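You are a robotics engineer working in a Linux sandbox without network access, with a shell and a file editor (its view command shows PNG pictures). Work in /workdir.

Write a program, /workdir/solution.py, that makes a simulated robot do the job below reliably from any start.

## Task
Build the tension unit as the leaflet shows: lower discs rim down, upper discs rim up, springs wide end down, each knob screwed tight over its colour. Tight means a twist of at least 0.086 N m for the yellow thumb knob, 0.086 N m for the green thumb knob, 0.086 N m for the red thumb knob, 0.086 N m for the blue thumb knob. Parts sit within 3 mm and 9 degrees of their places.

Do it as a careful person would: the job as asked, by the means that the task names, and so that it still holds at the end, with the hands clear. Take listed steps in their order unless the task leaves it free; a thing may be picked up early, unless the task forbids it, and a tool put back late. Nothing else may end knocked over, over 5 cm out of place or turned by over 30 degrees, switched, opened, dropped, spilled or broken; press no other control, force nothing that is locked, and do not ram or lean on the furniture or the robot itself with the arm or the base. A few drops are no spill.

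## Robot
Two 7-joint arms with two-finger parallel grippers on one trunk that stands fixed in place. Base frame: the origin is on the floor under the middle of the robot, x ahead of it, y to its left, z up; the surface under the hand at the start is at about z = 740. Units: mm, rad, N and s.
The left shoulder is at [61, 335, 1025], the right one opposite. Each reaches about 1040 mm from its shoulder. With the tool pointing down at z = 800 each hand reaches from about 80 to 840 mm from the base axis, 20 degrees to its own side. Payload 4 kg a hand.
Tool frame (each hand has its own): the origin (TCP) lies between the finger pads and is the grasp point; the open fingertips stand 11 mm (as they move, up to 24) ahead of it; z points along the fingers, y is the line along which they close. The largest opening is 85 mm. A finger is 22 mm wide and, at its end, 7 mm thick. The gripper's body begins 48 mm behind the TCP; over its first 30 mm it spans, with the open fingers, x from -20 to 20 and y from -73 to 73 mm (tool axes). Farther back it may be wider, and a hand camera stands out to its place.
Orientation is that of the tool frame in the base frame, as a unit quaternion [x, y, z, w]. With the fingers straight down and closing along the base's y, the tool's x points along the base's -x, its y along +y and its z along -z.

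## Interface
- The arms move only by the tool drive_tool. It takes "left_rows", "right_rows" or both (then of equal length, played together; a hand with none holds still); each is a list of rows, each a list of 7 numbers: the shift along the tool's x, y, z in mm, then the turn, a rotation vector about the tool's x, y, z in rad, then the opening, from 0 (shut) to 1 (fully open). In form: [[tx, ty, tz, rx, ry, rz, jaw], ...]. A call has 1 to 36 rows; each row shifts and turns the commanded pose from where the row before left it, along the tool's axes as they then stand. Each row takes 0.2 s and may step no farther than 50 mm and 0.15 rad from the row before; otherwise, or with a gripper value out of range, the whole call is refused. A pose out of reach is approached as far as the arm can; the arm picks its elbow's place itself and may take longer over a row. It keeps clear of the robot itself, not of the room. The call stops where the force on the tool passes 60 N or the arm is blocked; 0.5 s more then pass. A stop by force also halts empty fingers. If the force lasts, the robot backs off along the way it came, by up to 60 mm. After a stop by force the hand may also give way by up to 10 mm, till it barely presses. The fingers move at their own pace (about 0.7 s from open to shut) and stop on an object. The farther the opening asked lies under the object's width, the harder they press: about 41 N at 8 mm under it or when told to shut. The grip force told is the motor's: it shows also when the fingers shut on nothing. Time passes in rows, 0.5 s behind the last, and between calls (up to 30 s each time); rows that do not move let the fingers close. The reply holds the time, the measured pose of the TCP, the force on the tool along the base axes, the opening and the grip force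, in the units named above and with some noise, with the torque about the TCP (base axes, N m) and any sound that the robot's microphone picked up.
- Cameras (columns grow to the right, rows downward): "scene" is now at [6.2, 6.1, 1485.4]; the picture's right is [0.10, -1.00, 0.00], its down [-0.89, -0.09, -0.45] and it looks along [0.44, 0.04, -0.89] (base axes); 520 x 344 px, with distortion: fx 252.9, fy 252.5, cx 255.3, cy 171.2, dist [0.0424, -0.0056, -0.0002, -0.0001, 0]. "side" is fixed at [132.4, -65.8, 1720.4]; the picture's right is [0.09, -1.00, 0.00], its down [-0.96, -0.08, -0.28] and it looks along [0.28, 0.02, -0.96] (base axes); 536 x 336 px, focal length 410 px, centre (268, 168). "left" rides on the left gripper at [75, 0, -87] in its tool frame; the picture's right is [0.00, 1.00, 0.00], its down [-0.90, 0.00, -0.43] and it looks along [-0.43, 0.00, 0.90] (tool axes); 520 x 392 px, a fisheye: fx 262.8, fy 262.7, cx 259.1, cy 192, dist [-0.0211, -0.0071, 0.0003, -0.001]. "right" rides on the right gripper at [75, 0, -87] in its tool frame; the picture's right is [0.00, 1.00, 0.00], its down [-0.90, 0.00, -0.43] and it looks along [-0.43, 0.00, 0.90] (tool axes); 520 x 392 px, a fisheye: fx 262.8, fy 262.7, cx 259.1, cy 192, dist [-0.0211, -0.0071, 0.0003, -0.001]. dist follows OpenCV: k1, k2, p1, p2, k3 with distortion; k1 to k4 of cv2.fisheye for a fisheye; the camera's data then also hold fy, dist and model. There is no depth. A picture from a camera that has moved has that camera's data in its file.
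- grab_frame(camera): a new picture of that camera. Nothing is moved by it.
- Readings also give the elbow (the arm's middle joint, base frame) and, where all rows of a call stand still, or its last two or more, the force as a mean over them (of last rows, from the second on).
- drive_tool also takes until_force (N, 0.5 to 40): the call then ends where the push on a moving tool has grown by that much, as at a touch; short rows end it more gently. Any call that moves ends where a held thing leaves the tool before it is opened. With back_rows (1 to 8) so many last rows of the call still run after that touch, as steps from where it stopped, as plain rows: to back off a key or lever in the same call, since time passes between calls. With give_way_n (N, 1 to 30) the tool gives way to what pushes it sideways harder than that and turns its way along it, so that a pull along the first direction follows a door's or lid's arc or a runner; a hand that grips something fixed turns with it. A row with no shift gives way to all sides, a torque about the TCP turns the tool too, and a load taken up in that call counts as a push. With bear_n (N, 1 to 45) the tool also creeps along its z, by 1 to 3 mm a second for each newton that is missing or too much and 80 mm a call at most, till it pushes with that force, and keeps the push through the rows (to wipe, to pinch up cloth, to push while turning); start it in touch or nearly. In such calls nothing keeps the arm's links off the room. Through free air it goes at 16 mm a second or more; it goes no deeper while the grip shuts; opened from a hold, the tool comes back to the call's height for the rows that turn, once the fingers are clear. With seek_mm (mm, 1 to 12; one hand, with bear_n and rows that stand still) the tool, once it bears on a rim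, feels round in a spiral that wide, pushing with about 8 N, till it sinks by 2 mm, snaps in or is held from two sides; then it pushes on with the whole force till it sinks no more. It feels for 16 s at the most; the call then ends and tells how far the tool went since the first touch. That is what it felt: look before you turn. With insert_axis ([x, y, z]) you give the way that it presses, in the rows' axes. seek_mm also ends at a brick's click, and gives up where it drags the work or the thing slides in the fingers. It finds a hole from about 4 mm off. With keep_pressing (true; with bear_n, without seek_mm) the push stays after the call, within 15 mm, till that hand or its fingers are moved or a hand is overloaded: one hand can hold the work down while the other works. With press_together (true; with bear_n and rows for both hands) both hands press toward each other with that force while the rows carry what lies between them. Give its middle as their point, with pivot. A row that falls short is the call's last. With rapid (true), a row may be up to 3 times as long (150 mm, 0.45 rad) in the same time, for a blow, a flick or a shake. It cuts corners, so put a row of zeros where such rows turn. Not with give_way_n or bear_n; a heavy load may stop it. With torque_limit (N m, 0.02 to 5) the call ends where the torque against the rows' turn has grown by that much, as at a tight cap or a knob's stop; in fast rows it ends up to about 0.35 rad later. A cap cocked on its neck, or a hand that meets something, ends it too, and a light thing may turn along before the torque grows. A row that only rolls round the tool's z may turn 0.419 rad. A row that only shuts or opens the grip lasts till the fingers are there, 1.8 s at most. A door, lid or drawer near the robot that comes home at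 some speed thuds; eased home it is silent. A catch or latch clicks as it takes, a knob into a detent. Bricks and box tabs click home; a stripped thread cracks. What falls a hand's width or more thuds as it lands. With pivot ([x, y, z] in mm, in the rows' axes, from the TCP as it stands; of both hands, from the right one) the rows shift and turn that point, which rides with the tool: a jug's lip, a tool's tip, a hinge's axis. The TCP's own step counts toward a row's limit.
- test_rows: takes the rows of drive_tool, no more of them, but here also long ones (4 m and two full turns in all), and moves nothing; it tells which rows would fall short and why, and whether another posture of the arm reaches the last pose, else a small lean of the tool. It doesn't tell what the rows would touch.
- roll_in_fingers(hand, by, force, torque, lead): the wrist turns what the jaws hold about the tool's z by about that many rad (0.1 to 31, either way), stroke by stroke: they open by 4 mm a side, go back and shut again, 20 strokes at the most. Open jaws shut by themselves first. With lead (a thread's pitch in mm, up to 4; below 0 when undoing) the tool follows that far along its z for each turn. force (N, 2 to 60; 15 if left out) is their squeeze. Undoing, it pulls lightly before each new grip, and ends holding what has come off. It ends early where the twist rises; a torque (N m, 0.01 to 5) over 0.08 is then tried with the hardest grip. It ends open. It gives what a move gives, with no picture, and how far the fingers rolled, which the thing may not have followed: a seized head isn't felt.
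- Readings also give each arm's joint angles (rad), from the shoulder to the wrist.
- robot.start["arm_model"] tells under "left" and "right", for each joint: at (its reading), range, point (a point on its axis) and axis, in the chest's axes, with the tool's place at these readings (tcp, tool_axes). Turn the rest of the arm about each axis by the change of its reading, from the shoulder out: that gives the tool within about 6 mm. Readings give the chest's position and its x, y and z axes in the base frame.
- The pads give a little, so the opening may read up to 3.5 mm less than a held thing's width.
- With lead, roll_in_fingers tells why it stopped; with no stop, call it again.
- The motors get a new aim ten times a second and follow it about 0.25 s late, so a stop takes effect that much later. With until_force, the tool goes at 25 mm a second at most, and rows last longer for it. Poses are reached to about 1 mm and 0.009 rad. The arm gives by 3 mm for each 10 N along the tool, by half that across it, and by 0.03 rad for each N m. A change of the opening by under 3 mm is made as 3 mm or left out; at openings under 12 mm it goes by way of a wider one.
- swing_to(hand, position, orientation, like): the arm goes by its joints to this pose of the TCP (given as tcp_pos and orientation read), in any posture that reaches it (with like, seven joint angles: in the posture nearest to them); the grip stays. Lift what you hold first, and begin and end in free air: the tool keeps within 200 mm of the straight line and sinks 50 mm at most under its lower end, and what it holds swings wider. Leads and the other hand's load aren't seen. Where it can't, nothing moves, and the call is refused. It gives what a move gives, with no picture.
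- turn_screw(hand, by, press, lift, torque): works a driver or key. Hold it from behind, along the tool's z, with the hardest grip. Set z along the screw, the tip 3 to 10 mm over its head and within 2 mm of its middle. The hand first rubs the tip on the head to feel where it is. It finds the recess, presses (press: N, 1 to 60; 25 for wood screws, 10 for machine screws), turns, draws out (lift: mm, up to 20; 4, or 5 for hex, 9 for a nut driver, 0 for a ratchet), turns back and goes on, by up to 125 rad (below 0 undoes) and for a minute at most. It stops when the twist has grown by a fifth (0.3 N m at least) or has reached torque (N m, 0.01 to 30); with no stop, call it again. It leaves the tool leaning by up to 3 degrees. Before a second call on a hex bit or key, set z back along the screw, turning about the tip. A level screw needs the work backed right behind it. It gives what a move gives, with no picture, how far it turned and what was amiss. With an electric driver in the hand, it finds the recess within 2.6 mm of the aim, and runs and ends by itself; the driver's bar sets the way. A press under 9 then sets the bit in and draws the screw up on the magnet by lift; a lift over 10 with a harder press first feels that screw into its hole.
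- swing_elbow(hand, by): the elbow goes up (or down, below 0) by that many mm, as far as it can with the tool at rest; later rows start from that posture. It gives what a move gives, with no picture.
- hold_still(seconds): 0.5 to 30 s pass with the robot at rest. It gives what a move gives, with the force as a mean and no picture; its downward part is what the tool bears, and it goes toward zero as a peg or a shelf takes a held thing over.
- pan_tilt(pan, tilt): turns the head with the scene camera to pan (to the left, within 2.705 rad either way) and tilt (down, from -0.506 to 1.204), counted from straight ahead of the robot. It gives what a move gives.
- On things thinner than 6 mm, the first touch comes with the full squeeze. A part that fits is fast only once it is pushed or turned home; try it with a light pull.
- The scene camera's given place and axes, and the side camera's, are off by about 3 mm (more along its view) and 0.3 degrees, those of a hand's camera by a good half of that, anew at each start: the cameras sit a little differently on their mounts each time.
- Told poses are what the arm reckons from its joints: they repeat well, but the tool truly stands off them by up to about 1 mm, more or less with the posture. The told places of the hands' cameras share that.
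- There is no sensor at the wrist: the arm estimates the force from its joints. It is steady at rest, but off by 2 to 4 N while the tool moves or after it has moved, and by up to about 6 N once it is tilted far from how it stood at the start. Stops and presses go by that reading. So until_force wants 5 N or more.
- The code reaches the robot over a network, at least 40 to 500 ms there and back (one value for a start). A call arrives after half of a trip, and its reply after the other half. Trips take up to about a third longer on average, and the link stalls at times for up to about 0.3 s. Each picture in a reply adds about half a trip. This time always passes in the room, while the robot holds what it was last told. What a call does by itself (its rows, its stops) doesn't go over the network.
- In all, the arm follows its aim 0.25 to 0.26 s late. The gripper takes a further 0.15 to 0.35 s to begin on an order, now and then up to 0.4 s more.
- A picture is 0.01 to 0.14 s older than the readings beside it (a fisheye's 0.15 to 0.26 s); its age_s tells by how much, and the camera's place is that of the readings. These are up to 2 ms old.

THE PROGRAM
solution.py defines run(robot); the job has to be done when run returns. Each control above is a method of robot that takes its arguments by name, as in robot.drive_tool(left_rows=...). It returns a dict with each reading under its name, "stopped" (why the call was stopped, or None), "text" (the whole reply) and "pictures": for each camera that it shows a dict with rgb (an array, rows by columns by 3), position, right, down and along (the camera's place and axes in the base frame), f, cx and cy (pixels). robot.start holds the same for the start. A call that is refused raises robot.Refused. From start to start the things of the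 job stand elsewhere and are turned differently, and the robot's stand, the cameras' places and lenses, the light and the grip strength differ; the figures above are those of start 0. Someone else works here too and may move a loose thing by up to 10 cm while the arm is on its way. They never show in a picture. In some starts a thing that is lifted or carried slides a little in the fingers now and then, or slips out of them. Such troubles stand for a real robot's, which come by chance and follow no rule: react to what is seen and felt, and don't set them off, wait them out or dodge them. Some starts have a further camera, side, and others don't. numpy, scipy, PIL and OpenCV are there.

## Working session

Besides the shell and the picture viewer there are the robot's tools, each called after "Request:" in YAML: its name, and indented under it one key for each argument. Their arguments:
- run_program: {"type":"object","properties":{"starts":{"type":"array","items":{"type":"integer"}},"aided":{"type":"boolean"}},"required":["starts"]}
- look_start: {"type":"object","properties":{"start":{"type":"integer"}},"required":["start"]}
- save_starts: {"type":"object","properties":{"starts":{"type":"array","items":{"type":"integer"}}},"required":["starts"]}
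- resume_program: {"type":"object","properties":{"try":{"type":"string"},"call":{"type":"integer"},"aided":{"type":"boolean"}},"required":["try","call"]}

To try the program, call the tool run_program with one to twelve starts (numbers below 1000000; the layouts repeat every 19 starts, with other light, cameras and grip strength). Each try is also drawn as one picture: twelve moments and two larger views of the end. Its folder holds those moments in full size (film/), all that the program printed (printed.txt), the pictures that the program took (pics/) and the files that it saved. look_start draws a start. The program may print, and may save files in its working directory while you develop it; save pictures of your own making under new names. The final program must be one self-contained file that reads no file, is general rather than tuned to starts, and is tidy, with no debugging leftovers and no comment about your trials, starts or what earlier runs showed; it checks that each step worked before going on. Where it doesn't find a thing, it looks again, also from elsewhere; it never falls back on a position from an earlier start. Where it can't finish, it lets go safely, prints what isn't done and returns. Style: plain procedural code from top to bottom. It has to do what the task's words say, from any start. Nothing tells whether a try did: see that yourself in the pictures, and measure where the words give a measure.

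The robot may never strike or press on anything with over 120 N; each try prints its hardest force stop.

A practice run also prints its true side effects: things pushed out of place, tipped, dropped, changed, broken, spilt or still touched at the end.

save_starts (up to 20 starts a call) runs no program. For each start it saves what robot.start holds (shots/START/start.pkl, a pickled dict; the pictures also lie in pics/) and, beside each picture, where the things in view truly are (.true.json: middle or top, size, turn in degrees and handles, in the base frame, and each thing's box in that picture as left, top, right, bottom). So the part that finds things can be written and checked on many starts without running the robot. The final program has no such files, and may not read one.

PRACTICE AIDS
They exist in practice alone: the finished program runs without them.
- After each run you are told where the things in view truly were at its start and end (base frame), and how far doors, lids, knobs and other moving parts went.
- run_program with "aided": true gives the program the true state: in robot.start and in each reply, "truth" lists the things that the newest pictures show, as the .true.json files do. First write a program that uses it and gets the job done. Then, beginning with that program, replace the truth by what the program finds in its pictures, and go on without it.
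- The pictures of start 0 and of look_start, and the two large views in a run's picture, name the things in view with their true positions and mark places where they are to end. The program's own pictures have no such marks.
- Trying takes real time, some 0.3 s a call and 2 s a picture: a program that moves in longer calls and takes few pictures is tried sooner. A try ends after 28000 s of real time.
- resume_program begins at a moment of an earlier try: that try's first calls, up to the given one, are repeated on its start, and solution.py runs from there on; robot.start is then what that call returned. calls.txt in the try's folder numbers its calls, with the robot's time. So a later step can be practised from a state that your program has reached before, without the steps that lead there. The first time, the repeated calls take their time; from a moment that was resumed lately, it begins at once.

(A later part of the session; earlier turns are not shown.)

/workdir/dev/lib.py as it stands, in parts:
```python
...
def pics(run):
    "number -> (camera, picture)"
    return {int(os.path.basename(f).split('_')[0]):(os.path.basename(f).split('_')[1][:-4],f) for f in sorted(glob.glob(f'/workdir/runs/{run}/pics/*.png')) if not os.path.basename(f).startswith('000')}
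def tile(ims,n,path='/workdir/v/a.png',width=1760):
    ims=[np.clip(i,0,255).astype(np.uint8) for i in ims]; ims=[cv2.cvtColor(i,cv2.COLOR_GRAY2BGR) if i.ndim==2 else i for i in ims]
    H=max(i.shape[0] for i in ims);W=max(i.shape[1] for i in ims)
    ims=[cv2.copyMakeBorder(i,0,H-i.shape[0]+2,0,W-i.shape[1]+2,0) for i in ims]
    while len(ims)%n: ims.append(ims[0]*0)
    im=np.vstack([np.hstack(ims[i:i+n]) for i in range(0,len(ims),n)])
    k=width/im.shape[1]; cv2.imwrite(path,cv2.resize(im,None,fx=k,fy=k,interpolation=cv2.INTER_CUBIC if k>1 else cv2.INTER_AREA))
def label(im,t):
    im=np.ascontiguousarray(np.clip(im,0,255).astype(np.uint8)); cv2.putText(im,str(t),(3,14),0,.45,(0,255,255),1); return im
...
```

Request:
run_program:
  starts: [85,86,88,89,90,91,92,93,94,95,96,97]

```text
start 85: the program ran to its end; ended at 1255 s after 281 calls; force stops 0; side effects: none; picture: runs/048_start85/film.png
truly, at the start (base frame, mm): eyelet bar middle [538.0, 216.0, 750.0], turned -92.0 degrees; tension disc middle [334.0, 416.0, 758.0], turned 80.0 degrees; tension disc middle [342.0, 465.0, 761.0], turned 80.0 degrees; tension spring middle [325.0, -8.0, 757.0], turned -91.0 degrees; tension disc middle [385.0, 406.0, 758.0], turned 80.0 degrees; tension disc middle [394.0, 456.0, 761.0], turned 80.0 degrees; tension spring middle [377.0, -9.0, 757.0], turned -91.0 degrees; tension disc middle [436.0, 397.0, 758.0], turned 80.0 degrees; tension disc middle [445.0, 447.0, 761.0], turned 80.0 degrees; tension spring middle [429.0, -9.0, 757.0], turned -91.0 degrees; tension disc middle [487.0, 388.0, 758.0], turned 80.0 degrees; tension disc middle [496.0, 438.0, 761.0], turned 80.0 degrees; tension spring middle [481.0, -10.0, 757.0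], turned -91.0 degrees; yellow thumb knob middle [428.0, -59.0, 757.0], turned -91.0 degrees; green thumb knob middle [323.0, 90.0, 749.0], turned 53.0 degrees; red thumb knob middle [600.0, -68.0, 749.0], turned -6.0 degrees
truly, at the end (base frame, mm): eyelet bar middle [496.0, 190.0, 778.0], turned -90.0 degrees; tension disc middle [467.0, 112.0, 775.0], turned -7.0 degrees; tension disc middle [467.0, 112.0, 780.0], turned -7.0 degrees; tension spring middle [467.0, 268.0, 788.0], turned -48.0 degrees; tension disc middle [467.0, 164.0, 775.0], turned 52.0 degrees; tension disc middle [467.0, 164.0, 780.0], turned -9.0 degrees; tension spring middle [467.0, 217.0, 788.0], turned -62.0 degrees; tension disc middle [467.0, 216.0, 775.0], turned 61.0 degrees; tension disc middle [467.0, 216.0, 780.0], turned -11.0 degrees; tension spring middle [466.0, 164.0, 788.0], turned 161.0 degrees; tension disc middle [467.0, 268.0, 775.0], turned 68.0 degrees; tension disc middle [467.0, 269.0, 780.0], turned -2.0 degrees; tension spring middle [468.0, 112.0, 788.0], turned -106.0 degrees; yellow thumb knob middle [467.0, 268.0, 806.0], turned -163.0 degrees; green thumb knob middle [467.0, 216.0, 806.0], turned -11.0 degrees; red thumb knob middle [467.0, 164.0, 806.0], turned -166.0 degrees

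start 86: the program ran to its end; ended at 1277 s after 303 calls; force stops 0; side effects: none; picture: runs/048_start86/film.png
truly, at the start (base frame, mm): eyelet bar middle [336.0, 352.0, 750.0], turned 78.0 degrees; tension disc middle [404.0, 357.0, 758.0], turned 94.0 degrees; tension disc middle [400.0, 406.0, 761.0], turned 94.0 degrees; tension spring middle [378.0, -36.0, 757.0], turned 110.0 degrees; tension disc middle [456.0, 360.0, 758.0], turned 94.0 degrees; tension disc middle [452.0, 410.0, 761.0], turned 94.0 degrees; tension spring middle [451.0, -40.0, 757.0], turned -90.0 degrees; tension disc middle [508.0, 364.0, 758.0], turned 94.0 degrees; tension disc middle [504.0, 414.0, 761.0], turned 94.0 degrees; tension spring middle [503.0, -40.0, 757.0], turned -90.0 degrees; tension disc middle [559.0, 367.0, 758.0], turned 94.0 degrees; tension disc middle [556.0, 417.0, 761.0], turned 94.0 degrees; tension spring middle [555.0, -40.0, 757.0], turned -90.0 degrees; yellow thumb knob middle [439.0, 4.0, 749.0], turned -148.0 degrees; green thumb knob middle [344.0, -106.0, 749.0], turned 76.0 degrees; red thumb knob middle [595.0, -21.0, 749.0], turned -169.0 degrees
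truly, at the end (base frame, mm): eyelet bar middle [546.0, 140.0, 778.0], turned 90.0 degrees; tension disc middle [517.0, 218.0, 775.0], turned 1.0 degrees; tension disc middle [517.0, 218.0, 780.0], turned 50.0 degrees; tension spring middle [518.0, 218.0, 788.0], turned 33.0 degrees; tension disc middle [518.0, 166.0, 775.0], turned 84.0 degrees; tension disc middle [517.0, 166.0, 780.0], turned 1.0 degrees; tension spring middle [518.0, 114.0, 788.0], turned 161.0 degrees; tension disc middle [517.0, 114.0, 775.0], turned -3.0 degrees; tension disc middle [517.0, 114.0, 780.0], turned -4.0 degrees; tension spring middle [518.0, 62.0, 788.0], turned 163.0 degrees; tension disc middle [517.0, 62.0, 775.0], turned 61.0 degrees; tension disc middle [517.0, 62.0, 780.0], turned 61.0 degrees; tension spring middle [517.0, 166.0, 788.0], turned 176.0 degrees; yellow thumb knob middle [517.0, 218.0, 806.0], turned -38.0 degrees; green thumb knob middle [517.0, 166.0, 806.0], turned 5.0 degrees; red thumb knob middle [517.0, 114.0, 806.0], turned 58.0 degrees

start 88: the program ran to its end; ended at 1271 s after 308 calls; force stops 0; side effects: none; picture: runs/048_start88/film.png
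truly, at the start (base frame, mm): eyelet bar middle [339.0, 320.0, 750.0], turned 91.0 degrees; tension disc middle [404.0, 239.0, 758.0], turned 98.0 degrees; tension disc middle [398.0, 289.0, 761.0], turned 98.0 degrees; tension spring middle [395.0, -120.0, 757.0], turned -100.0 degrees; tension disc middle [456.0, 246.0, 758.0], turned 98.0 degrees; tension disc middle [449.0, 296.0, 761.0], turned 98.0 degrees; tension spring middle [446.0, -129.0, 757.0], turned -100.0 degrees; tension disc middle [507.0, 253.0, 758.0], turned 98.0 degrees; tension disc middle [501.0, 303.0, 761.0], turned 98.0 degrees; tension spring middle [497.0, -137.0, 757.0], turned -100.0 degrees; tension disc middle [559.0, 260.0, 758.0], turned 98.0 degrees; tension disc middle [552.0, 310.0, 761.0], turned 98.0 degrees; tension spring middle [548.0, -146.0, 757.0], turned -100.0 degrees; yellow thumb knob middle [488.0, -175.0, 757.0], turned 28.0 degrees; green thumb knob middle [319.0, -121.0, 749.0], turned 127.0 degrees; red thumb knob middle [682.0, -213.0, 749.0], turned -153.0 degrees
truly, at the end (base frame, mm): eyelet bar middle [547.0, 40.0, 778.0], turned 90.0 degrees; tension disc middle [518.0, 118.0, 775.0], turned -2.0 degrees; tension disc middle [517.0, 118.0, 780.0], turned 104.0 degrees; tension spring middle [518.0, 118.0, 788.0], turned 177.0 degrees; tension disc middle [517.0, 66.0, 775.0], turned 106.0 degrees; tension disc middle [517.0, 66.0, 780.0], turned -2.0 degrees; tension spring middle [518.0, 66.0, 788.0], turned 166.0 degrees; tension disc middle [517.0, 15.0, 775.0], turned 13.0 degrees; tension disc middle [517.0, 15.0, 780.0], turned -5.0 degrees; tension spring middle [517.0, 13.0, 788.0], turned 155.0 degrees; tension disc middle [517.0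, -38.0, 775.0], turned 90.0 degrees; tension disc middle [517.0, -37.0, 780.0], turned 71.0 degrees; tension spring middle [517.0, -38.0, 788.0], turned 119.0 degrees; yellow thumb knob middle [517.0, 118.0, 806.0], turned -56.0 degrees; green thumb knob middle [517.0, 66.0, 806.0], turned 122.0 degrees; red thumb knob middle [517.0, 14.0, 806.0], turned 108.0 degrees

start 89: the program ran to its end; ended at 1215 s after 287 calls; force stops 0; side effects: none; picture: runs/048_start89/film.png
truly, at the start (base frame, mm): eyelet bar middle [411.0, 107.0, 750.0], turned 92.0 degrees; tension disc middle [404.0, 289.0, 758.0], turned 82.0 degrees; tension disc middle [411.0, 339.0, 761.0], turned 82.0 degrees; tension spring middle [426.0, -59.0, 757.0], turned -105.0 degrees; tension disc middle [455.0, 282.0, 758.0], turned 82.0 degrees; tension disc middle [462.0, 332.0, 761.0], turned 82.0 degrees; tension spring middle [476.0, -73.0, 757.0], turned -105.0 degrees; tension disc middle [507.0, 275.0, 758.0], turned 82.0 degrees; tension disc middle [514.0, 324.0, 761.0], turned 82.0 degrees; tension spring middle [527.0, -86.0, 757.0], turned -105.0 degrees; tension disc middle [558.0, 267.0, 758.0], turned 82.0 degrees; tension disc middle [565.0, 317.0, 761.0], turned 82.0 degrees; tension spring middle [577.0, -99.0, 757.0], turned -105.0 degrees; yellow thumb knob middle [514.0, -134.0, 757.0], turned -105.0 degrees; green thumb knob middle [357.0, -14.0, 749.0], turned -180.0 degrees; red thumb knob middle [592.0, 10.0, 749.0], turned 38.0 degrees
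truly, at the end (base frame, mm): eyelet bar middle [546.0, 90.0, 778.0], turned 90.0 degrees; tension disc middle [517.0, 12.0, 775.0], turned 82.0 degrees; tension disc middle [517.0, 12.0, 780.0], turned 1.0 degrees; tension spring middle [517.0, 167.0, 788.0], turned -126.0 degrees; tension disc middle [517.0, 64.0, 775.0], turned -7.0 degrees; tension disc middle [517.0, 64.0, 780.0], turned -2.0 degrees; tension spring middle [517.0, 115.0, 788.0], turned 176.0 degrees; tension disc middle [517.0, 116.0, 775.0], turned 79.0 degrees; tension disc middle [517.0, 116.0, 780.0], turned -5.0 degrees; tension spring middle [517.0, 63.0, 788.0], turned 154.0 degrees; tension disc middle [517.0, 168.0, 775.0], turned 92.0 degrees; tension disc middle [517.0, 168.0, 780.0], turned -7.0 degrees; tension spring middle [517.0, 12.0, 788.0], turned 131.0 degrees; yellow thumb knob middle [517.0, 168.0, 806.0], turned 27.0 degrees; green thumb knob middle [517.0, 116.0, 806.0], turned 109.0 degrees; red thumb knob middle [517.0, 64.0, 806.0], turned -52.0 degrees

start 90: the program ran to its end; ended at 1247 s after 286 calls; force stops 0; side effects: none; picture: runs/048_start90/film.png
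truly, at the start (base frame, mm): eyelet bar middle [370.0, 119.0, 750.0], turned -66.0 degrees; tension disc middle [335.0, 300.0, 758.0], turned 107.0 degrees; tension disc middle [320.0, 348.0, 761.0], turned 107.0 degrees; tension spring middle [333.0, -45.0, 757.0], turned -94.0 degrees; tension disc middle [384.0, 315.0, 758.0], turned 107.0 degrees; tension disc middle [370.0, 363.0, 761.0], turned 107.0 degrees; tension spring middle [385.0, -49.0, 757.0], turned -94.0 degrees; tension disc middle [434.0, 330.0, 758.0], turned 107.0 degrees; tension disc middle [420.0, 378.0, 761.0], turned 107.0 degrees; tension spring middle [437.0, -53.0, 757.0], turned -94.0 degrees; tension disc middle [484.0, 345.0, 758.0], turned 107.0 degrees; tension disc middle [469.0, 393.0, 761.0], turned 107.0 degrees; tension spring middle [489.0, -56.0, 757.0], turned -94.0 degrees; yellow thumb knob middle [435.0, -119.0, 757.0], turned 52.0 degrees; green thumb knob middle [276.0, 54.0, 749.0], turned -143.0 degrees; red thumb knob middle [609.0, -113.0, 749.0], turned 108.0 degrees
truly, at the end (base frame, mm): eyelet bar middle [496.0, 140.0, 778.0], turned -90.0 degrees; tension disc middle [467.0, 218.0, 775.0], turned -8.0 degrees; tension disc middle [467.0, 218.0, 780.0], turned -8.0 degrees; tension spring middle [467.0, 217.0, 788.0], turned 171.0 degrees; tension disc middle [467.0, 166.0, 775.0], turned 99.0 degrees; tension disc middle [467.0, 166.0, 780.0], turned -8.0 degrees; tension disc middle [467.0, 114.0, 775.0], turned 1.0 degrees; tension disc middle [467.0, 114.0, 780.0], turned 1.0 degrees; tension disc middle [467.0, 63.0, 775.0], turned 87.0 degrees; tension disc middle [467.0, 62.0, 780.0], turned 102.0 degrees; tension spring middle [467.0, 61.0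, 788.0], turned -127.0 degrees; yellow thumb knob middle [467.0, 218.0, 806.0], turned -64.0 degrees; green thumb knob middle [467.0, 166.0, 806.0], turned 120.0 degrees; red thumb knob middle [467.0, 114.0, 806.0], turned -84.0 degrees; blue thumb knob middle [467.0, 62.0, 806.0], turned -165.0 degrees; small brown carton back bottom flap middle [296.0, -545.0, 750.0], turned to 0.0 degrees (shut 90.0, open 0.0)
truly, parts that move: small brown carton back bottom flap turns from 90 (shut) to 0 (open) degrees: 0 at the start, 0 to 0 on the way, 0 at the end

start 91: the program ran to its end; ended at 1188 s after 277 calls; force stops 0; side effects: none; picture: runs/048_start91/film.png
truly, at the start (base frame, mm): eyelet bar middle [337.0, 379.0, 750.0], turned -88.0 degrees; tension disc middle [406.0, 355.0, 758.0], turned 105.0 degrees; tension disc middle [393.0, 403.0, 761.0], turned 105.0 degrees; tension spring middle [373.0, 30.0, 757.0], turned -99.0 degrees; tension disc middle [456.0, 368.0, 758.0], turned 105.0 degrees; tension disc middle [443.0, 417.0, 761.0], turned 105.0 degrees; tension spring middle [424.0, 22.0, 757.0], turned -99.0 degrees; tension disc middle [506.0, 382.0, 758.0], turned 105.0 degrees; tension disc middle [493.0, 430.0, 761.0], turned 105.0 degrees; tension spring middle [475.0, 14.0, 757.0], turned -99.0 degrees; tension disc middle [556.0, 395.0, 758.0], turned 105.0 degrees; tension disc middle [543.0, 444.0, 761.0], turned 105.0 degrees; tension spring middle [527.0, 6.0, 757.0], turned -99.0 degrees; yellow thumb knob middle [468.0, -36.0, 757.0], turned -99.0 degrees; green thumb knob middle [355.0, 166.0, 749.0], turned 93.0 degrees; red thumb knob middle [523.0, -57.0, 757.0], turned -100.0 degrees
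truly, at the end (base frame, mm): eyelet bar middle [546.0, 191.0, 778.0], turned -90.0 degrees; tension disc middle [517.0, 268.0, 775.0], turned 94.0 degrees; tension disc middle [517.0, 268.0, 780.0], turned 0.0 degrees; tension spring middle [517.0, 268.0, 788.0], turned 176.0 degrees; tension disc middle [517.0, 216.0, 775.0], turned -2.0 degrees; tension disc middle [517.0, 216.0, 780.0], turned 2.0 degrees; tension spring middle [517.0, 216.0, 788.0], turned 177.0 degrees; tension disc middle [517.0, 164.0, 775.0], turned 86.0 degrees; tension disc middle [517.0, 164.0, 780.0], turned -6.0 degrees; tension spring middle [517.0, 164.0, 788.0], turned 167.0 degrees; tension disc middle [517.0, 112.0, 775.0], turned 102.0 degrees; tension disc middle [517.0, 113.0, 780.0], turned 16.0 degrees; tension spring middle [517.0, 112.0, 788.0], turned -102.0 degrees; yellow thumb knob middle [517.0, 268.0, 806.0], turned -178.0 degrees; green thumb knob middle [517.0, 216.0, 806.0], turned 24.0 degrees; red thumb knob middle [517.0, 164.0, 806.0], turned 152.0 degrees

start 92: the program ran to its end; ended at 1268 s after 280 calls; force stops 0; side effects: none; picture: runs/048_start92/film.png
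truly, at the start (base frame, mm): eyelet bar middle [351.0, 206.0, 750.0], turned 114.0 degrees; tension disc middle [367.0, 398.0, 758.0], turned 99.0 degrees; tension disc middle [358.0, 447.0, 761.0], turned 99.0 degrees; tension spring middle [360.0, -3.0, 757.0], turned -87.0 degrees; tension disc middle [418.0, 406.0, 758.0], turned 99.0 degrees; tension disc middle [410.0, 455.0, 761.0], turned 99.0 degrees; tension spring middle [412.0, 0.0, 757.0], turned -87.0 degrees; tension disc middle [469.0, 415.0, 758.0], turned 99.0 degrees; tension disc middle [461.0, 464.0, 761.0], turned 99.0 degrees; tension spring middle [464.0, 2.0, 757.0], turned -87.0 degrees; tension disc middle [520.0, 423.0, 758.0], turned 99.0 degrees; tension disc middle [512.0, 472.0, 761.0], turned 99.0 degrees; tension spring middle [516.0, 5.0, 757.0], turned -87.0 degrees; yellow thumb knob middle [467.0, -48.0, 757.0], turned -87.0 degrees; green thumb knob middle [303.0, 77.0, 749.0], turned 132.0 degrees; red thumb knob middle [535.0, 68.0, 749.0], turned -20.0 degrees
truly, at the end (base frame, mm): eyelet bar middle [496.0, 191.0, 778.0], turned 90.0 degrees; tension disc middle [466.0, 269.0, 775.0], turned -3.0 degrees; tension disc middle [467.0, 269.0, 780.0], turned -3.0 degrees; tension spring middle [467.0, 113.0, 788.0], turned -68.0 degrees; tension disc middle [467.0, 216.0, 775.0], turned 71.0 degrees; tension disc middle [467.0, 216.0, 780.0], turned -8.0 degrees; tension spring middle [467.0, 165.0, 788.0], turned -71.0 degrees; tension disc middle [466.0, 164.0, 775.0], turned -1.0 degrees; tension disc middle [467.0, 165.0, 780.0], turned -1.0 degrees; tension spring middle [467.0, 216.0, 788.0], turned -74.0 degrees; tension disc middle [467.0, 112.0, 775.0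], turned 82.0 degrees; tension disc middle [467.0, 112.0, 780.0], turned 1.0 degrees; tension spring middle [467.0, 268.0, 788.0], turned -89.0 degrees; yellow thumb knob middle [467.0, 268.0, 806.0], turned 176.0 degrees; green thumb knob middle [467.0, 216.0, 806.0], turned 79.0 degrees; red thumb knob middle [467.0, 164.0, 806.0], turned -108.0 degrees

start 93: the program ran to its end; ended at 1269 s after 290 calls; force stops 0; side effects: none; picture: runs/048_start93/film.png
truly, at the start (base frame, mm): eyelet bar middle [410.0, 174.0, 750.0], turned 86.0 degrees; tension disc middle [353.0, 379.0, 758.0], turned 71.0 degrees; tension disc middle [369.0, 426.0, 761.0], turned 71.0 degrees; tension spring middle [392.0, -45.0, 757.0], turned -91.0 degrees; tension disc middle [402.0, 363.0, 758.0], turned 71.0 degrees; tension disc middle [418.0, 410.0, 761.0], turned 71.0 degrees; tension spring middle [444.0, -46.0, 757.0], turned -91.0 degrees; tension disc middle [452.0, 346.0, 758.0], turned 71.0 degrees; tension disc middle [467.0, 393.0, 761.0], turned 71.0 degrees; tension spring middle [496.0, -47.0, 757.0], turned -91.0 degrees; tension disc middle [501.0, 329.0, 758.0], turned 71.0 degrees; tension disc middle [517.0, 377.0, 761.0], turned 71.0 degrees; tension spring middle [548.0, -49.0, 757.0], turned -91.0 degrees; yellow thumb knob middle [495.0, -97.0, 757.0], turned -91.0 degrees; green thumb knob middle [362.0, 120.0, 749.0], turned -29.0 degrees; red thumb knob middle [642.0, -125.0, 749.0], turned 166.0 degrees
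truly, at the end (base frame, mm): eyelet bar middle [546.0, 140.0, 778.0], turned 90.0 degrees; tension disc middle [517.0, 62.0, 775.0], turned -3.0 degrees; tension disc middle [517.0, 62.0, 780.0], turned 35.0 degrees; tension spring middle [517.0, 217.0, 788.0], turned -112.0 degrees; tension disc middle [517.0, 115.0, 775.0], turned 56.0 degrees; tension disc middle [517.0, 115.0, 780.0], turned -4.0 degrees; tension spring middle [516.0, 62.0, 788.0], turned -84.0 degrees; tension disc middle [517.0, 166.0, 775.0], turned 10.0 degrees; tension disc middle [517.0, 166.0, 780.0], turned 1.0 degrees; tension spring middle [518.0, 166.0, 788.0], turned 177.0 degrees; tension disc middle [517.0, 218.0, 775.0], turned 58.0 degrees; tension disc middle [517.0, 218.0, 780.0], turned -7.0 degrees; tension spring middle [516.0, 114.0, 788.0], turned -109.0 degrees; yellow thumb knob middle [517.0, 218.0, 806.0], turned -170.0 degrees; green thumb knob middle [517.0, 166.0, 806.0], turned -99.0 degrees; red thumb knob middle [517.0, 114.0, 806.0], turned 116.0 degrees

start 94: the program ran to its end; ended at 1258 s after 290 calls; force stops 0; side effects: none; picture: runs/048_start94/film.png
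truly, at the start (base frame, mm): eyelet bar middle [386.0, 80.0, 750.0], turned 100.0 degrees; tension disc middle [368.0, 280.0, 758.0], turned 98.0 degrees; tension disc middle [361.0, 329.0, 761.0], turned 98.0 degrees; tension spring middle [399.0, -90.0, 757.0], turned -90.0 degrees; tension disc middle [419.0, 287.0, 758.0], turned 98.0 degrees; tension disc middle [413.0, 336.0, 761.0], turned 98.0 degrees; tension spring middle [451.0, -90.0, 757.0], turned -90.0 degrees; tension disc middle [471.0, 294.0, 758.0], turned 98.0 degrees; tension disc middle [464.0, 343.0, 761.0], turned 98.0 degrees; tension spring middle [503.0, -90.0, 757.0], turned -90.0 degrees; tension disc middle [522.0, 301.0, 758.0], turned 98.0 degrees; tension disc middle [516.0, 351.0, 761.0], turned 98.0 degrees; tension spring middle [555.0, -90.0, 757.0], turned -90.0 degrees; yellow thumb knob middle [503.0, -140.0, 757.0], turned -90.0 degrees; green thumb knob middle [343.0, -169.0, 749.0], turned -146.0 degrees; red thumb knob middle [646.0, -112.0, 749.0], turned -88.0 degrees
truly, at the end (base frame, mm): eyelet bar middle [546.0, 91.0, 778.0], turned 90.0 degrees; tension disc middle [517.0, 169.0, 775.0], turned -13.0 degrees; tension disc middle [517.0, 168.0, 780.0], turned -6.0 degrees; tension spring middle [517.0, 65.0, 788.0], turned 156.0 degrees; tension disc middle [517.0, 116.0, 775.0], turned 96.0 degrees; tension disc middle [517.0, 116.0, 780.0], turned -10.0 degrees; tension spring middle [517.0, 13.0, 788.0], turned 158.0 degrees; tension disc middle [517.0, 65.0, 775.0], turned -10.0 degrees; tension disc middle [517.0, 64.0, 780.0], turned -10.0 degrees; tension spring middle [517.0, 169.0, 788.0], turned -67.0 degrees; tension disc middle [517.0, 13.0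, 775.0], turned 104.0 degrees; tension disc middle [517.0, 13.0, 780.0], turned 76.0 degrees; tension spring middle [516.0, 117.0, 788.0], turned -116.0 degrees; yellow thumb knob middle [517.0, 168.0, 806.0], turned 54.0 degrees; green thumb knob middle [517.0, 116.0, 806.0], turned -100.0 degrees; red thumb knob middle [517.0, 64.0, 806.0], turned -159.0 degrees

start 95: the program ran to its end; ended at 1230 s after 288 calls; force stops 0; side effects: none; picture: runs/048_start95/film.png
truly, at the start (base frame, mm): eyelet bar middle [335.0, 173.0, 750.0], turned -81.0 degrees; tension disc middle [406.0, 208.0, 758.0], turned 78.0 degrees; tension disc middle [416.0, 257.0, 761.0], turned 78.0 degrees; tension spring middle [392.0, -196.0, 757.0], turned -87.0 degrees; tension disc middle [457.0, 198.0, 758.0], turned 78.0 degrees; tension disc middle [467.0, 246.0, 761.0], turned 78.0 degrees; tension spring middle [444.0, -194.0, 757.0], turned -87.0 degrees; tension disc middle [508.0, 187.0, 758.0], turned 78.0 degrees; tension disc middle [518.0, 236.0, 761.0], turned 78.0 degrees; tension spring middle [496.0, -191.0, 757.0], turned -87.0 degrees; tension disc middle [559.0, 177.0, 758.0], turned 78.0 degrees; tension disc middle [569.0, 226.0, 761.0], turned 78.0 degrees; tension spring middle [548.0, -189.0, 757.0], turned -87.0 degrees; yellow thumb knob middle [498.0, -241.0, 757.0], turned -87.0 degrees; green thumb knob middle [440.0, -83.0, 749.0], turned -175.0 degrees; red thumb knob middle [595.0, -21.0, 749.0], turned -179.0 degrees
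truly, at the end (base frame, mm): eyelet bar middle [546.0, -9.0, 778.0], turned -90.0 degrees; tension disc middle [517.0, -88.0, 775.0], turned 2.0 degrees; tension disc middle [517.0, -88.0, 780.0], turned 1.0 degrees; tension spring middle [517.0, -88.0, 788.0], turned -104.0 degrees; tension disc middle [517.0, -36.0, 775.0], turned 88.0 degrees; tension disc middle [517.0, -36.0, 780.0], turned -2.0 degrees; tension spring middle [517.0, -36.0, 788.0], turned -1.0 degrees; tension disc middle [517.0, 16.0, 775.0], turned 10.0 degrees; tension disc middle [517.0, 16.0, 780.0], turned 31.0 degrees; tension spring middle [517.0, 16.0, 788.0], turned -84.0 degrees; tension disc middle [518.0, 68.0, 775.0], turned 81.0 degrees; tension disc middle [517.0, 68.0, 780.0], turned -8.0 degrees; tension spring middle [517.0, 69.0, 788.0], turned -77.0 degrees; yellow thumb knob middle [517.0, 68.0, 806.0], turned 4.0 degrees; green thumb knob middle [517.0, 16.0, 806.0], turned 171.0 degrees; red thumb knob middle [517.0, -36.0, 806.0], turned 175.0 degrees

start 96: the program ran to its end; ended at 1191 s after 281 calls; force stops 0; side effects: none; picture: runs/048_start96/film.png
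truly, at the start (base frame, mm): eyelet bar middle [405.0, 143.0, 750.0], turned 116.0 degrees; tension disc middle [396.0, 307.0, 758.0], turned 87.0 degrees; tension disc middle [399.0, 357.0, 761.0], turned 87.0 degrees; tension spring middle [406.0, -114.0, 757.0], turned -91.0 degrees; tension disc middle [448.0, 304.0, 758.0], turned 87.0 degrees; tension disc middle [451.0, 354.0, 761.0], turned 87.0 degrees; tension spring middle [458.0, -115.0, 757.0], turned -91.0 degrees; tension disc middle [500.0, 301.0, 758.0], turned 87.0 degrees; tension disc middle [503.0, 351.0, 761.0], turned 87.0 degrees; tension spring middle [509.0, -116.0, 757.0], turned -91.0 degrees; tension disc middle [552.0, 298.0, 758.0], turned 87.0 degrees; tension disc middle [555.0, 347.0, 761.0], turned 87.0 degrees; tension spring middle [561.0, -118.0, 757.0], turned -91.0 degrees; yellow thumb knob middle [508.0, -166.0, 757.0], turned -91.0 degrees; green thumb knob middle [352.0, -3.0, 749.0], turned -86.0 degrees; red thumb knob middle [634.0, -160.0, 749.0], turned -130.0 degrees
truly, at the end (base frame, mm): eyelet bar middle [546.0, 90.0, 778.0], turned 90.0 degrees; tension disc middle [517.0, 12.0, 775.0], turned 2.0 degrees; tension disc middle [517.0, 13.0, 780.0], turned 8.0 degrees; tension spring middle [517.0, 169.0, 788.0], turned -60.0 degrees; tension disc middle [517.0, 64.0, 775.0], turned 0.0 degrees; tension disc middle [517.0, 64.0, 780.0], turned -1.0 degrees; tension spring middle [517.0, 117.0, 788.0], turned 168.0 degrees; tension disc middle [517.0, 116.0, 775.0], turned 81.0 degrees; tension disc middle [517.0, 116.0, 780.0], turned -8.0 degrees; tension spring middle [517.0, 13.0, 788.0], turned -89.0 degrees; tension disc middle [517.0, 168.0,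 775.0], turned 91.0 degrees; tension disc middle [517.0, 168.0, 780.0], turned -6.0 degrees; tension spring middle [516.0, 64.0, 788.0], turned -107.0 degrees; yellow thumb knob middle [517.0, 168.0, 806.0], turned 2.0 degrees; green thumb knob middle [517.0, 116.0, 806.0], turned -120.0 degrees; red thumb knob middle [517.0, 64.0, 806.0], turned -138.0 degrees

start 97: the program ran to its end; ended at 1250 s after 313 calls; force stops 0; side effects: none; picture: runs/048_start97/film.png
truly, at the start (base frame, mm): eyelet bar middle [334.0, 74.0, 750.0], turned 95.0 degrees; tension disc middle [365.0, 249.0, 758.0], turned 102.0 degrees; tension disc middle [355.0, 298.0, 761.0], turned 102.0 degrees; tension spring middle [336.0, -149.0, 757.0], turned -89.0 degrees; tension disc middle [416.0, 259.0, 758.0], turned 102.0 degrees; tension disc middle [406.0, 308.0, 761.0], turned 102.0 degrees; tension spring middle [388.0, -148.0, 757.0], turned -89.0 degrees; tension disc middle [467.0, 270.0, 758.0], turned 102.0 degrees; tension disc middle [457.0, 319.0, 761.0], turned 102.0 degrees; tension spring middle [440.0, -147.0, 757.0], turned -89.0 degrees; tension disc middle [518.0, 280.0, 758.0], turned 102.0 degrees; tension disc middle [508.0, 329.0, 761.0], turned 102.0 degrees; tension spring middle [492.0, -146.0, 757.0], turned -89.0 degrees; yellow thumb knob middle [449.0, -189.0, 757.0], turned -130.0 degrees; green thumb knob middle [300.0, -67.0, 749.0], turned 98.0 degrees; red thumb knob middle [534.0, -54.0, 749.0], turned -70.0 degrees
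truly, at the end (base frame, mm): eyelet bar middle [496.0, 41.0, 778.0], turned 90.0 degrees; tension disc middle [467.0, 119.0, 775.0], turned -6.0 degrees; tension disc middle [467.0, 119.0, 780.0], turned -6.0 degrees; tension spring middle [468.0, 15.0, 788.0], turned -61.0 degrees; tension disc middle [467.0, 66.0, 775.0], turned 101.0 degrees; tension disc middle [467.0, 66.0, 780.0], turned -6.0 degrees; tension spring middle [468.0, -38.0, 788.0], turned 155.0 degrees; tension disc middle [467.0, 14.0, 775.0], turned -9.0 degrees; tension disc middle [467.0, 14.0, 780.0], turned -9.0 degrees; tension spring middle [467.0, 118.0, 788.0], turned -62.0 degrees; tension disc middle [467.0, -38.0, 775.0], turned 7.0 degrees; tension disc middle [467.0, -38.0, 780.0], turned 79.0 degrees; tension spring middle [467.0, 67.0, 788.0], turned -113.0 degrees; yellow thumb knob middle [467.0, 118.0, 806.0], turned 136.0 degrees; green thumb knob middle [467.0, 66.0, 806.0], turned 38.0 degrees; red thumb knob middle [467.0, 14.0, 806.0], turned -148.0 degrees
```

```bash
cd /workdir; wc -c runs/048_*/printed.txt | tail -13 | awk '{print $1}' | tr '\n' ' '; cd dev; python - <<'E'
from lib import *
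ims=[]
for r in sorted(glob.glob('/workdir/runs/048_*')):
    im=cv2.imread(sorted(glob.glob(r+'/film/*.png'))[-1]); big=cv2.imread(r+'/film.png')
    hsv=cv2.cvtColor(im,cv2.COLOR_BGR2HSV)
    ims.append(label(cv2.resize(im[90:260,180:460],None,fx=2,fy=2,interpolation=cv2.INTER_CUBIC),r[-7:]))
    P=pics(r[14:]); seq=''
    for k in sorted(P):
        j=json.load(open(P[k][1][:-4]+'.json')); z=j['position'][2]
        seq+= 'S' if P[k][0]=='scene' else 'H' if z>1000 else 'p' if z>952 else '.' if z>900 else 'b'
    calls=[l.split()[-1] for l in open(r+'/calls.txt')]
    print(r[-7:],seq[:13],seq[13:],len(seq)-13,'rolls',calls.count('roll_in_fingers'))
tile(ims,3,width=1680)
E
```

```text
0 0 0 0 0 0 0 0 0 0 0 0 0 start85 .p.HHH.p.HHHH ..b................................ 35 rolls 16
start86 .p.HHH.p.HHHH ..b..........................HHppp........ 42 rolls 16
start88 .p.HHH.p.HHHH ..b............................HHHHHHHppp.... 45 rolls 16
start89 .p.HHH.p.HHHH ..b................................ 35 rolls 16
start90 .p.HHH.p.HHHH ..b................................ 35 rolls 16
start91 .p.HHH.p.HHHH ..b................................ 35 rolls 16
start92 .p.HHH.p.HHHH ..b................................ 35 rolls 16
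start93 .p.HHH.p.HHHH ..b................................ 35 rolls 16
start94 .p.HHH.p.HHHH ..b............................HHH.... 38 rolls 16
start95 .p.HHH.p.HHHH ..b................................ 35 rolls 16
start96 .p.HHH.p.HHHH ..b................................ 35 rolls 16
start97 .p.HHH.p.HHHH ..b..............................HHppp...... 44 rolls 16
```

View /workdir/v/a.png

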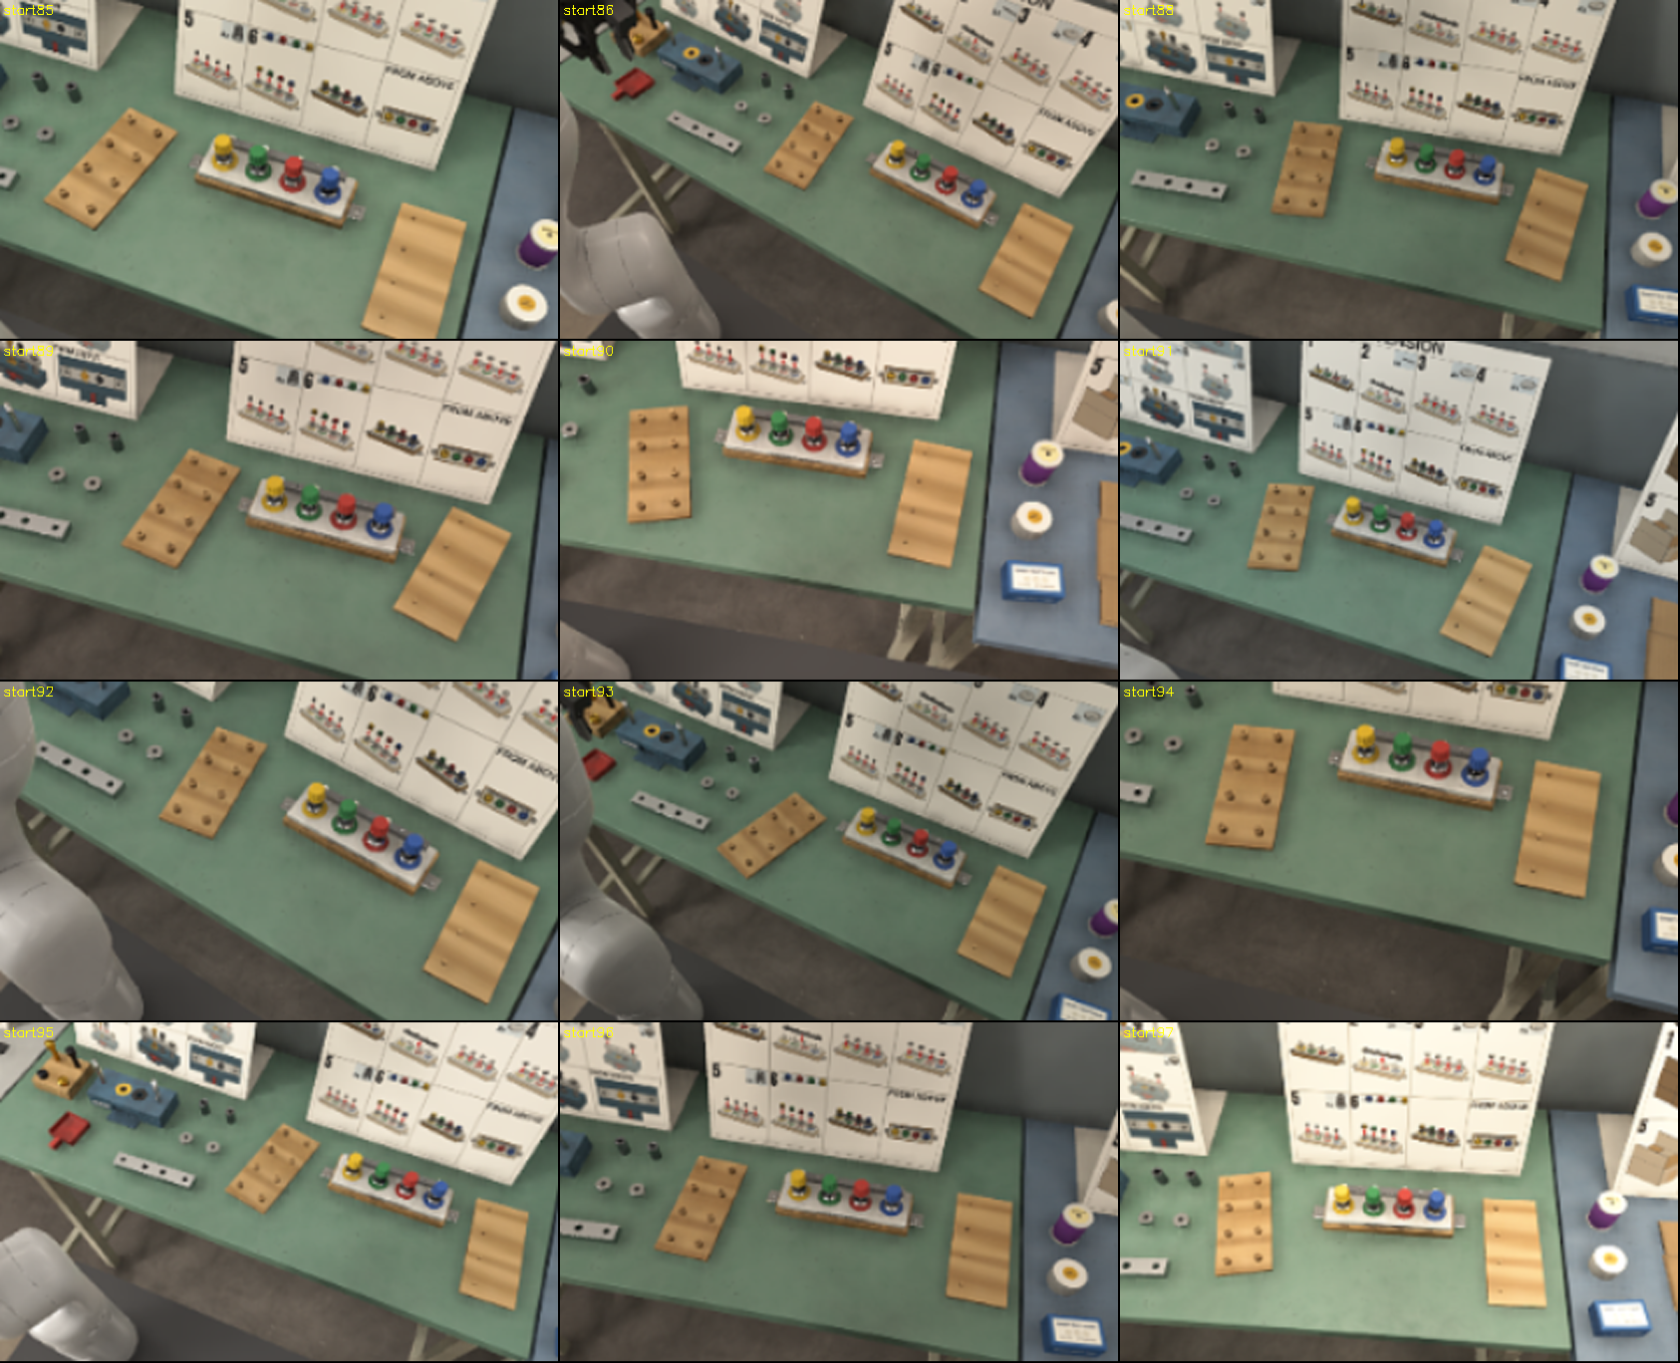

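```bash
cd /workdir && md5sum solution.py dev/final_048.py && python3 -m py_compile solution.py && echo compiled && wc -l solution.py && grep -nE "open\(|pickle|imwrite|\.save\(|truth|aided|np\.load" solution.py; echo "grep done"; head -30 solution.py
```

```text
0cf6f213e8bb30ecba87ddb615f43819  solution.py
0cf6f213e8bb30ecba87ddb615f43819  dev/final_048.py
compiled
1464 solution.py
grep done
"""Builds the thread tension unit: eyelet bar, lower discs, upper discs, springs, thumb knobs.

Lengths are in mm and angles in rad, in the robot's base frame. A hand pose is the array
(x, y, z, yaw, lean x, lean y): the downward tool is turned by yaw about the vertical, then
its fingers are swung along the level vector lean.
"""
from contextlib import suppress
from types import SimpleNamespace

import cv2
import numpy as np
from scipy.optimize import least_squares
from scipy.spatial.transform import Rotation

# The robot.
HANDS = ('left', 'right')
SIDE = {'left': 1, 'right': -1}
SHOULDER = {'left': np.array([61., 333., 1025.]), 'right': np.array([61., -333., 1025.])}
UPPER_ARM, FOREARM = 420.8, 314.3
WRIST = 309.5           # from the TCP back to the wrist's centre
REACH = 722.            # from the shoulder to the wrist's centre, with some bend left
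POSTURE = [-.85, .2, 0., 1.8, 0., 1.2, 2.3]     # the joint angles of a parked arm
TIP = 24.               # the nearly shut fingertips stand this far ahead of the TCP
FULL_OPENING = 85.
CAGE = 30.              # an opening that just goes round a disc
STEEP = .45             # a hand that leans farther needs a posture of the arm that suits it
CAMERA = np.array([75., 0., -87.])
CAMERA_AXES = np.array([[0., 1., 0.], [-.9, 0., -.43], [-.43, 0., .9]])
DOWN = np.diag([-1., 1., -1.])
UP = np.array([0., 0., 1.])
```

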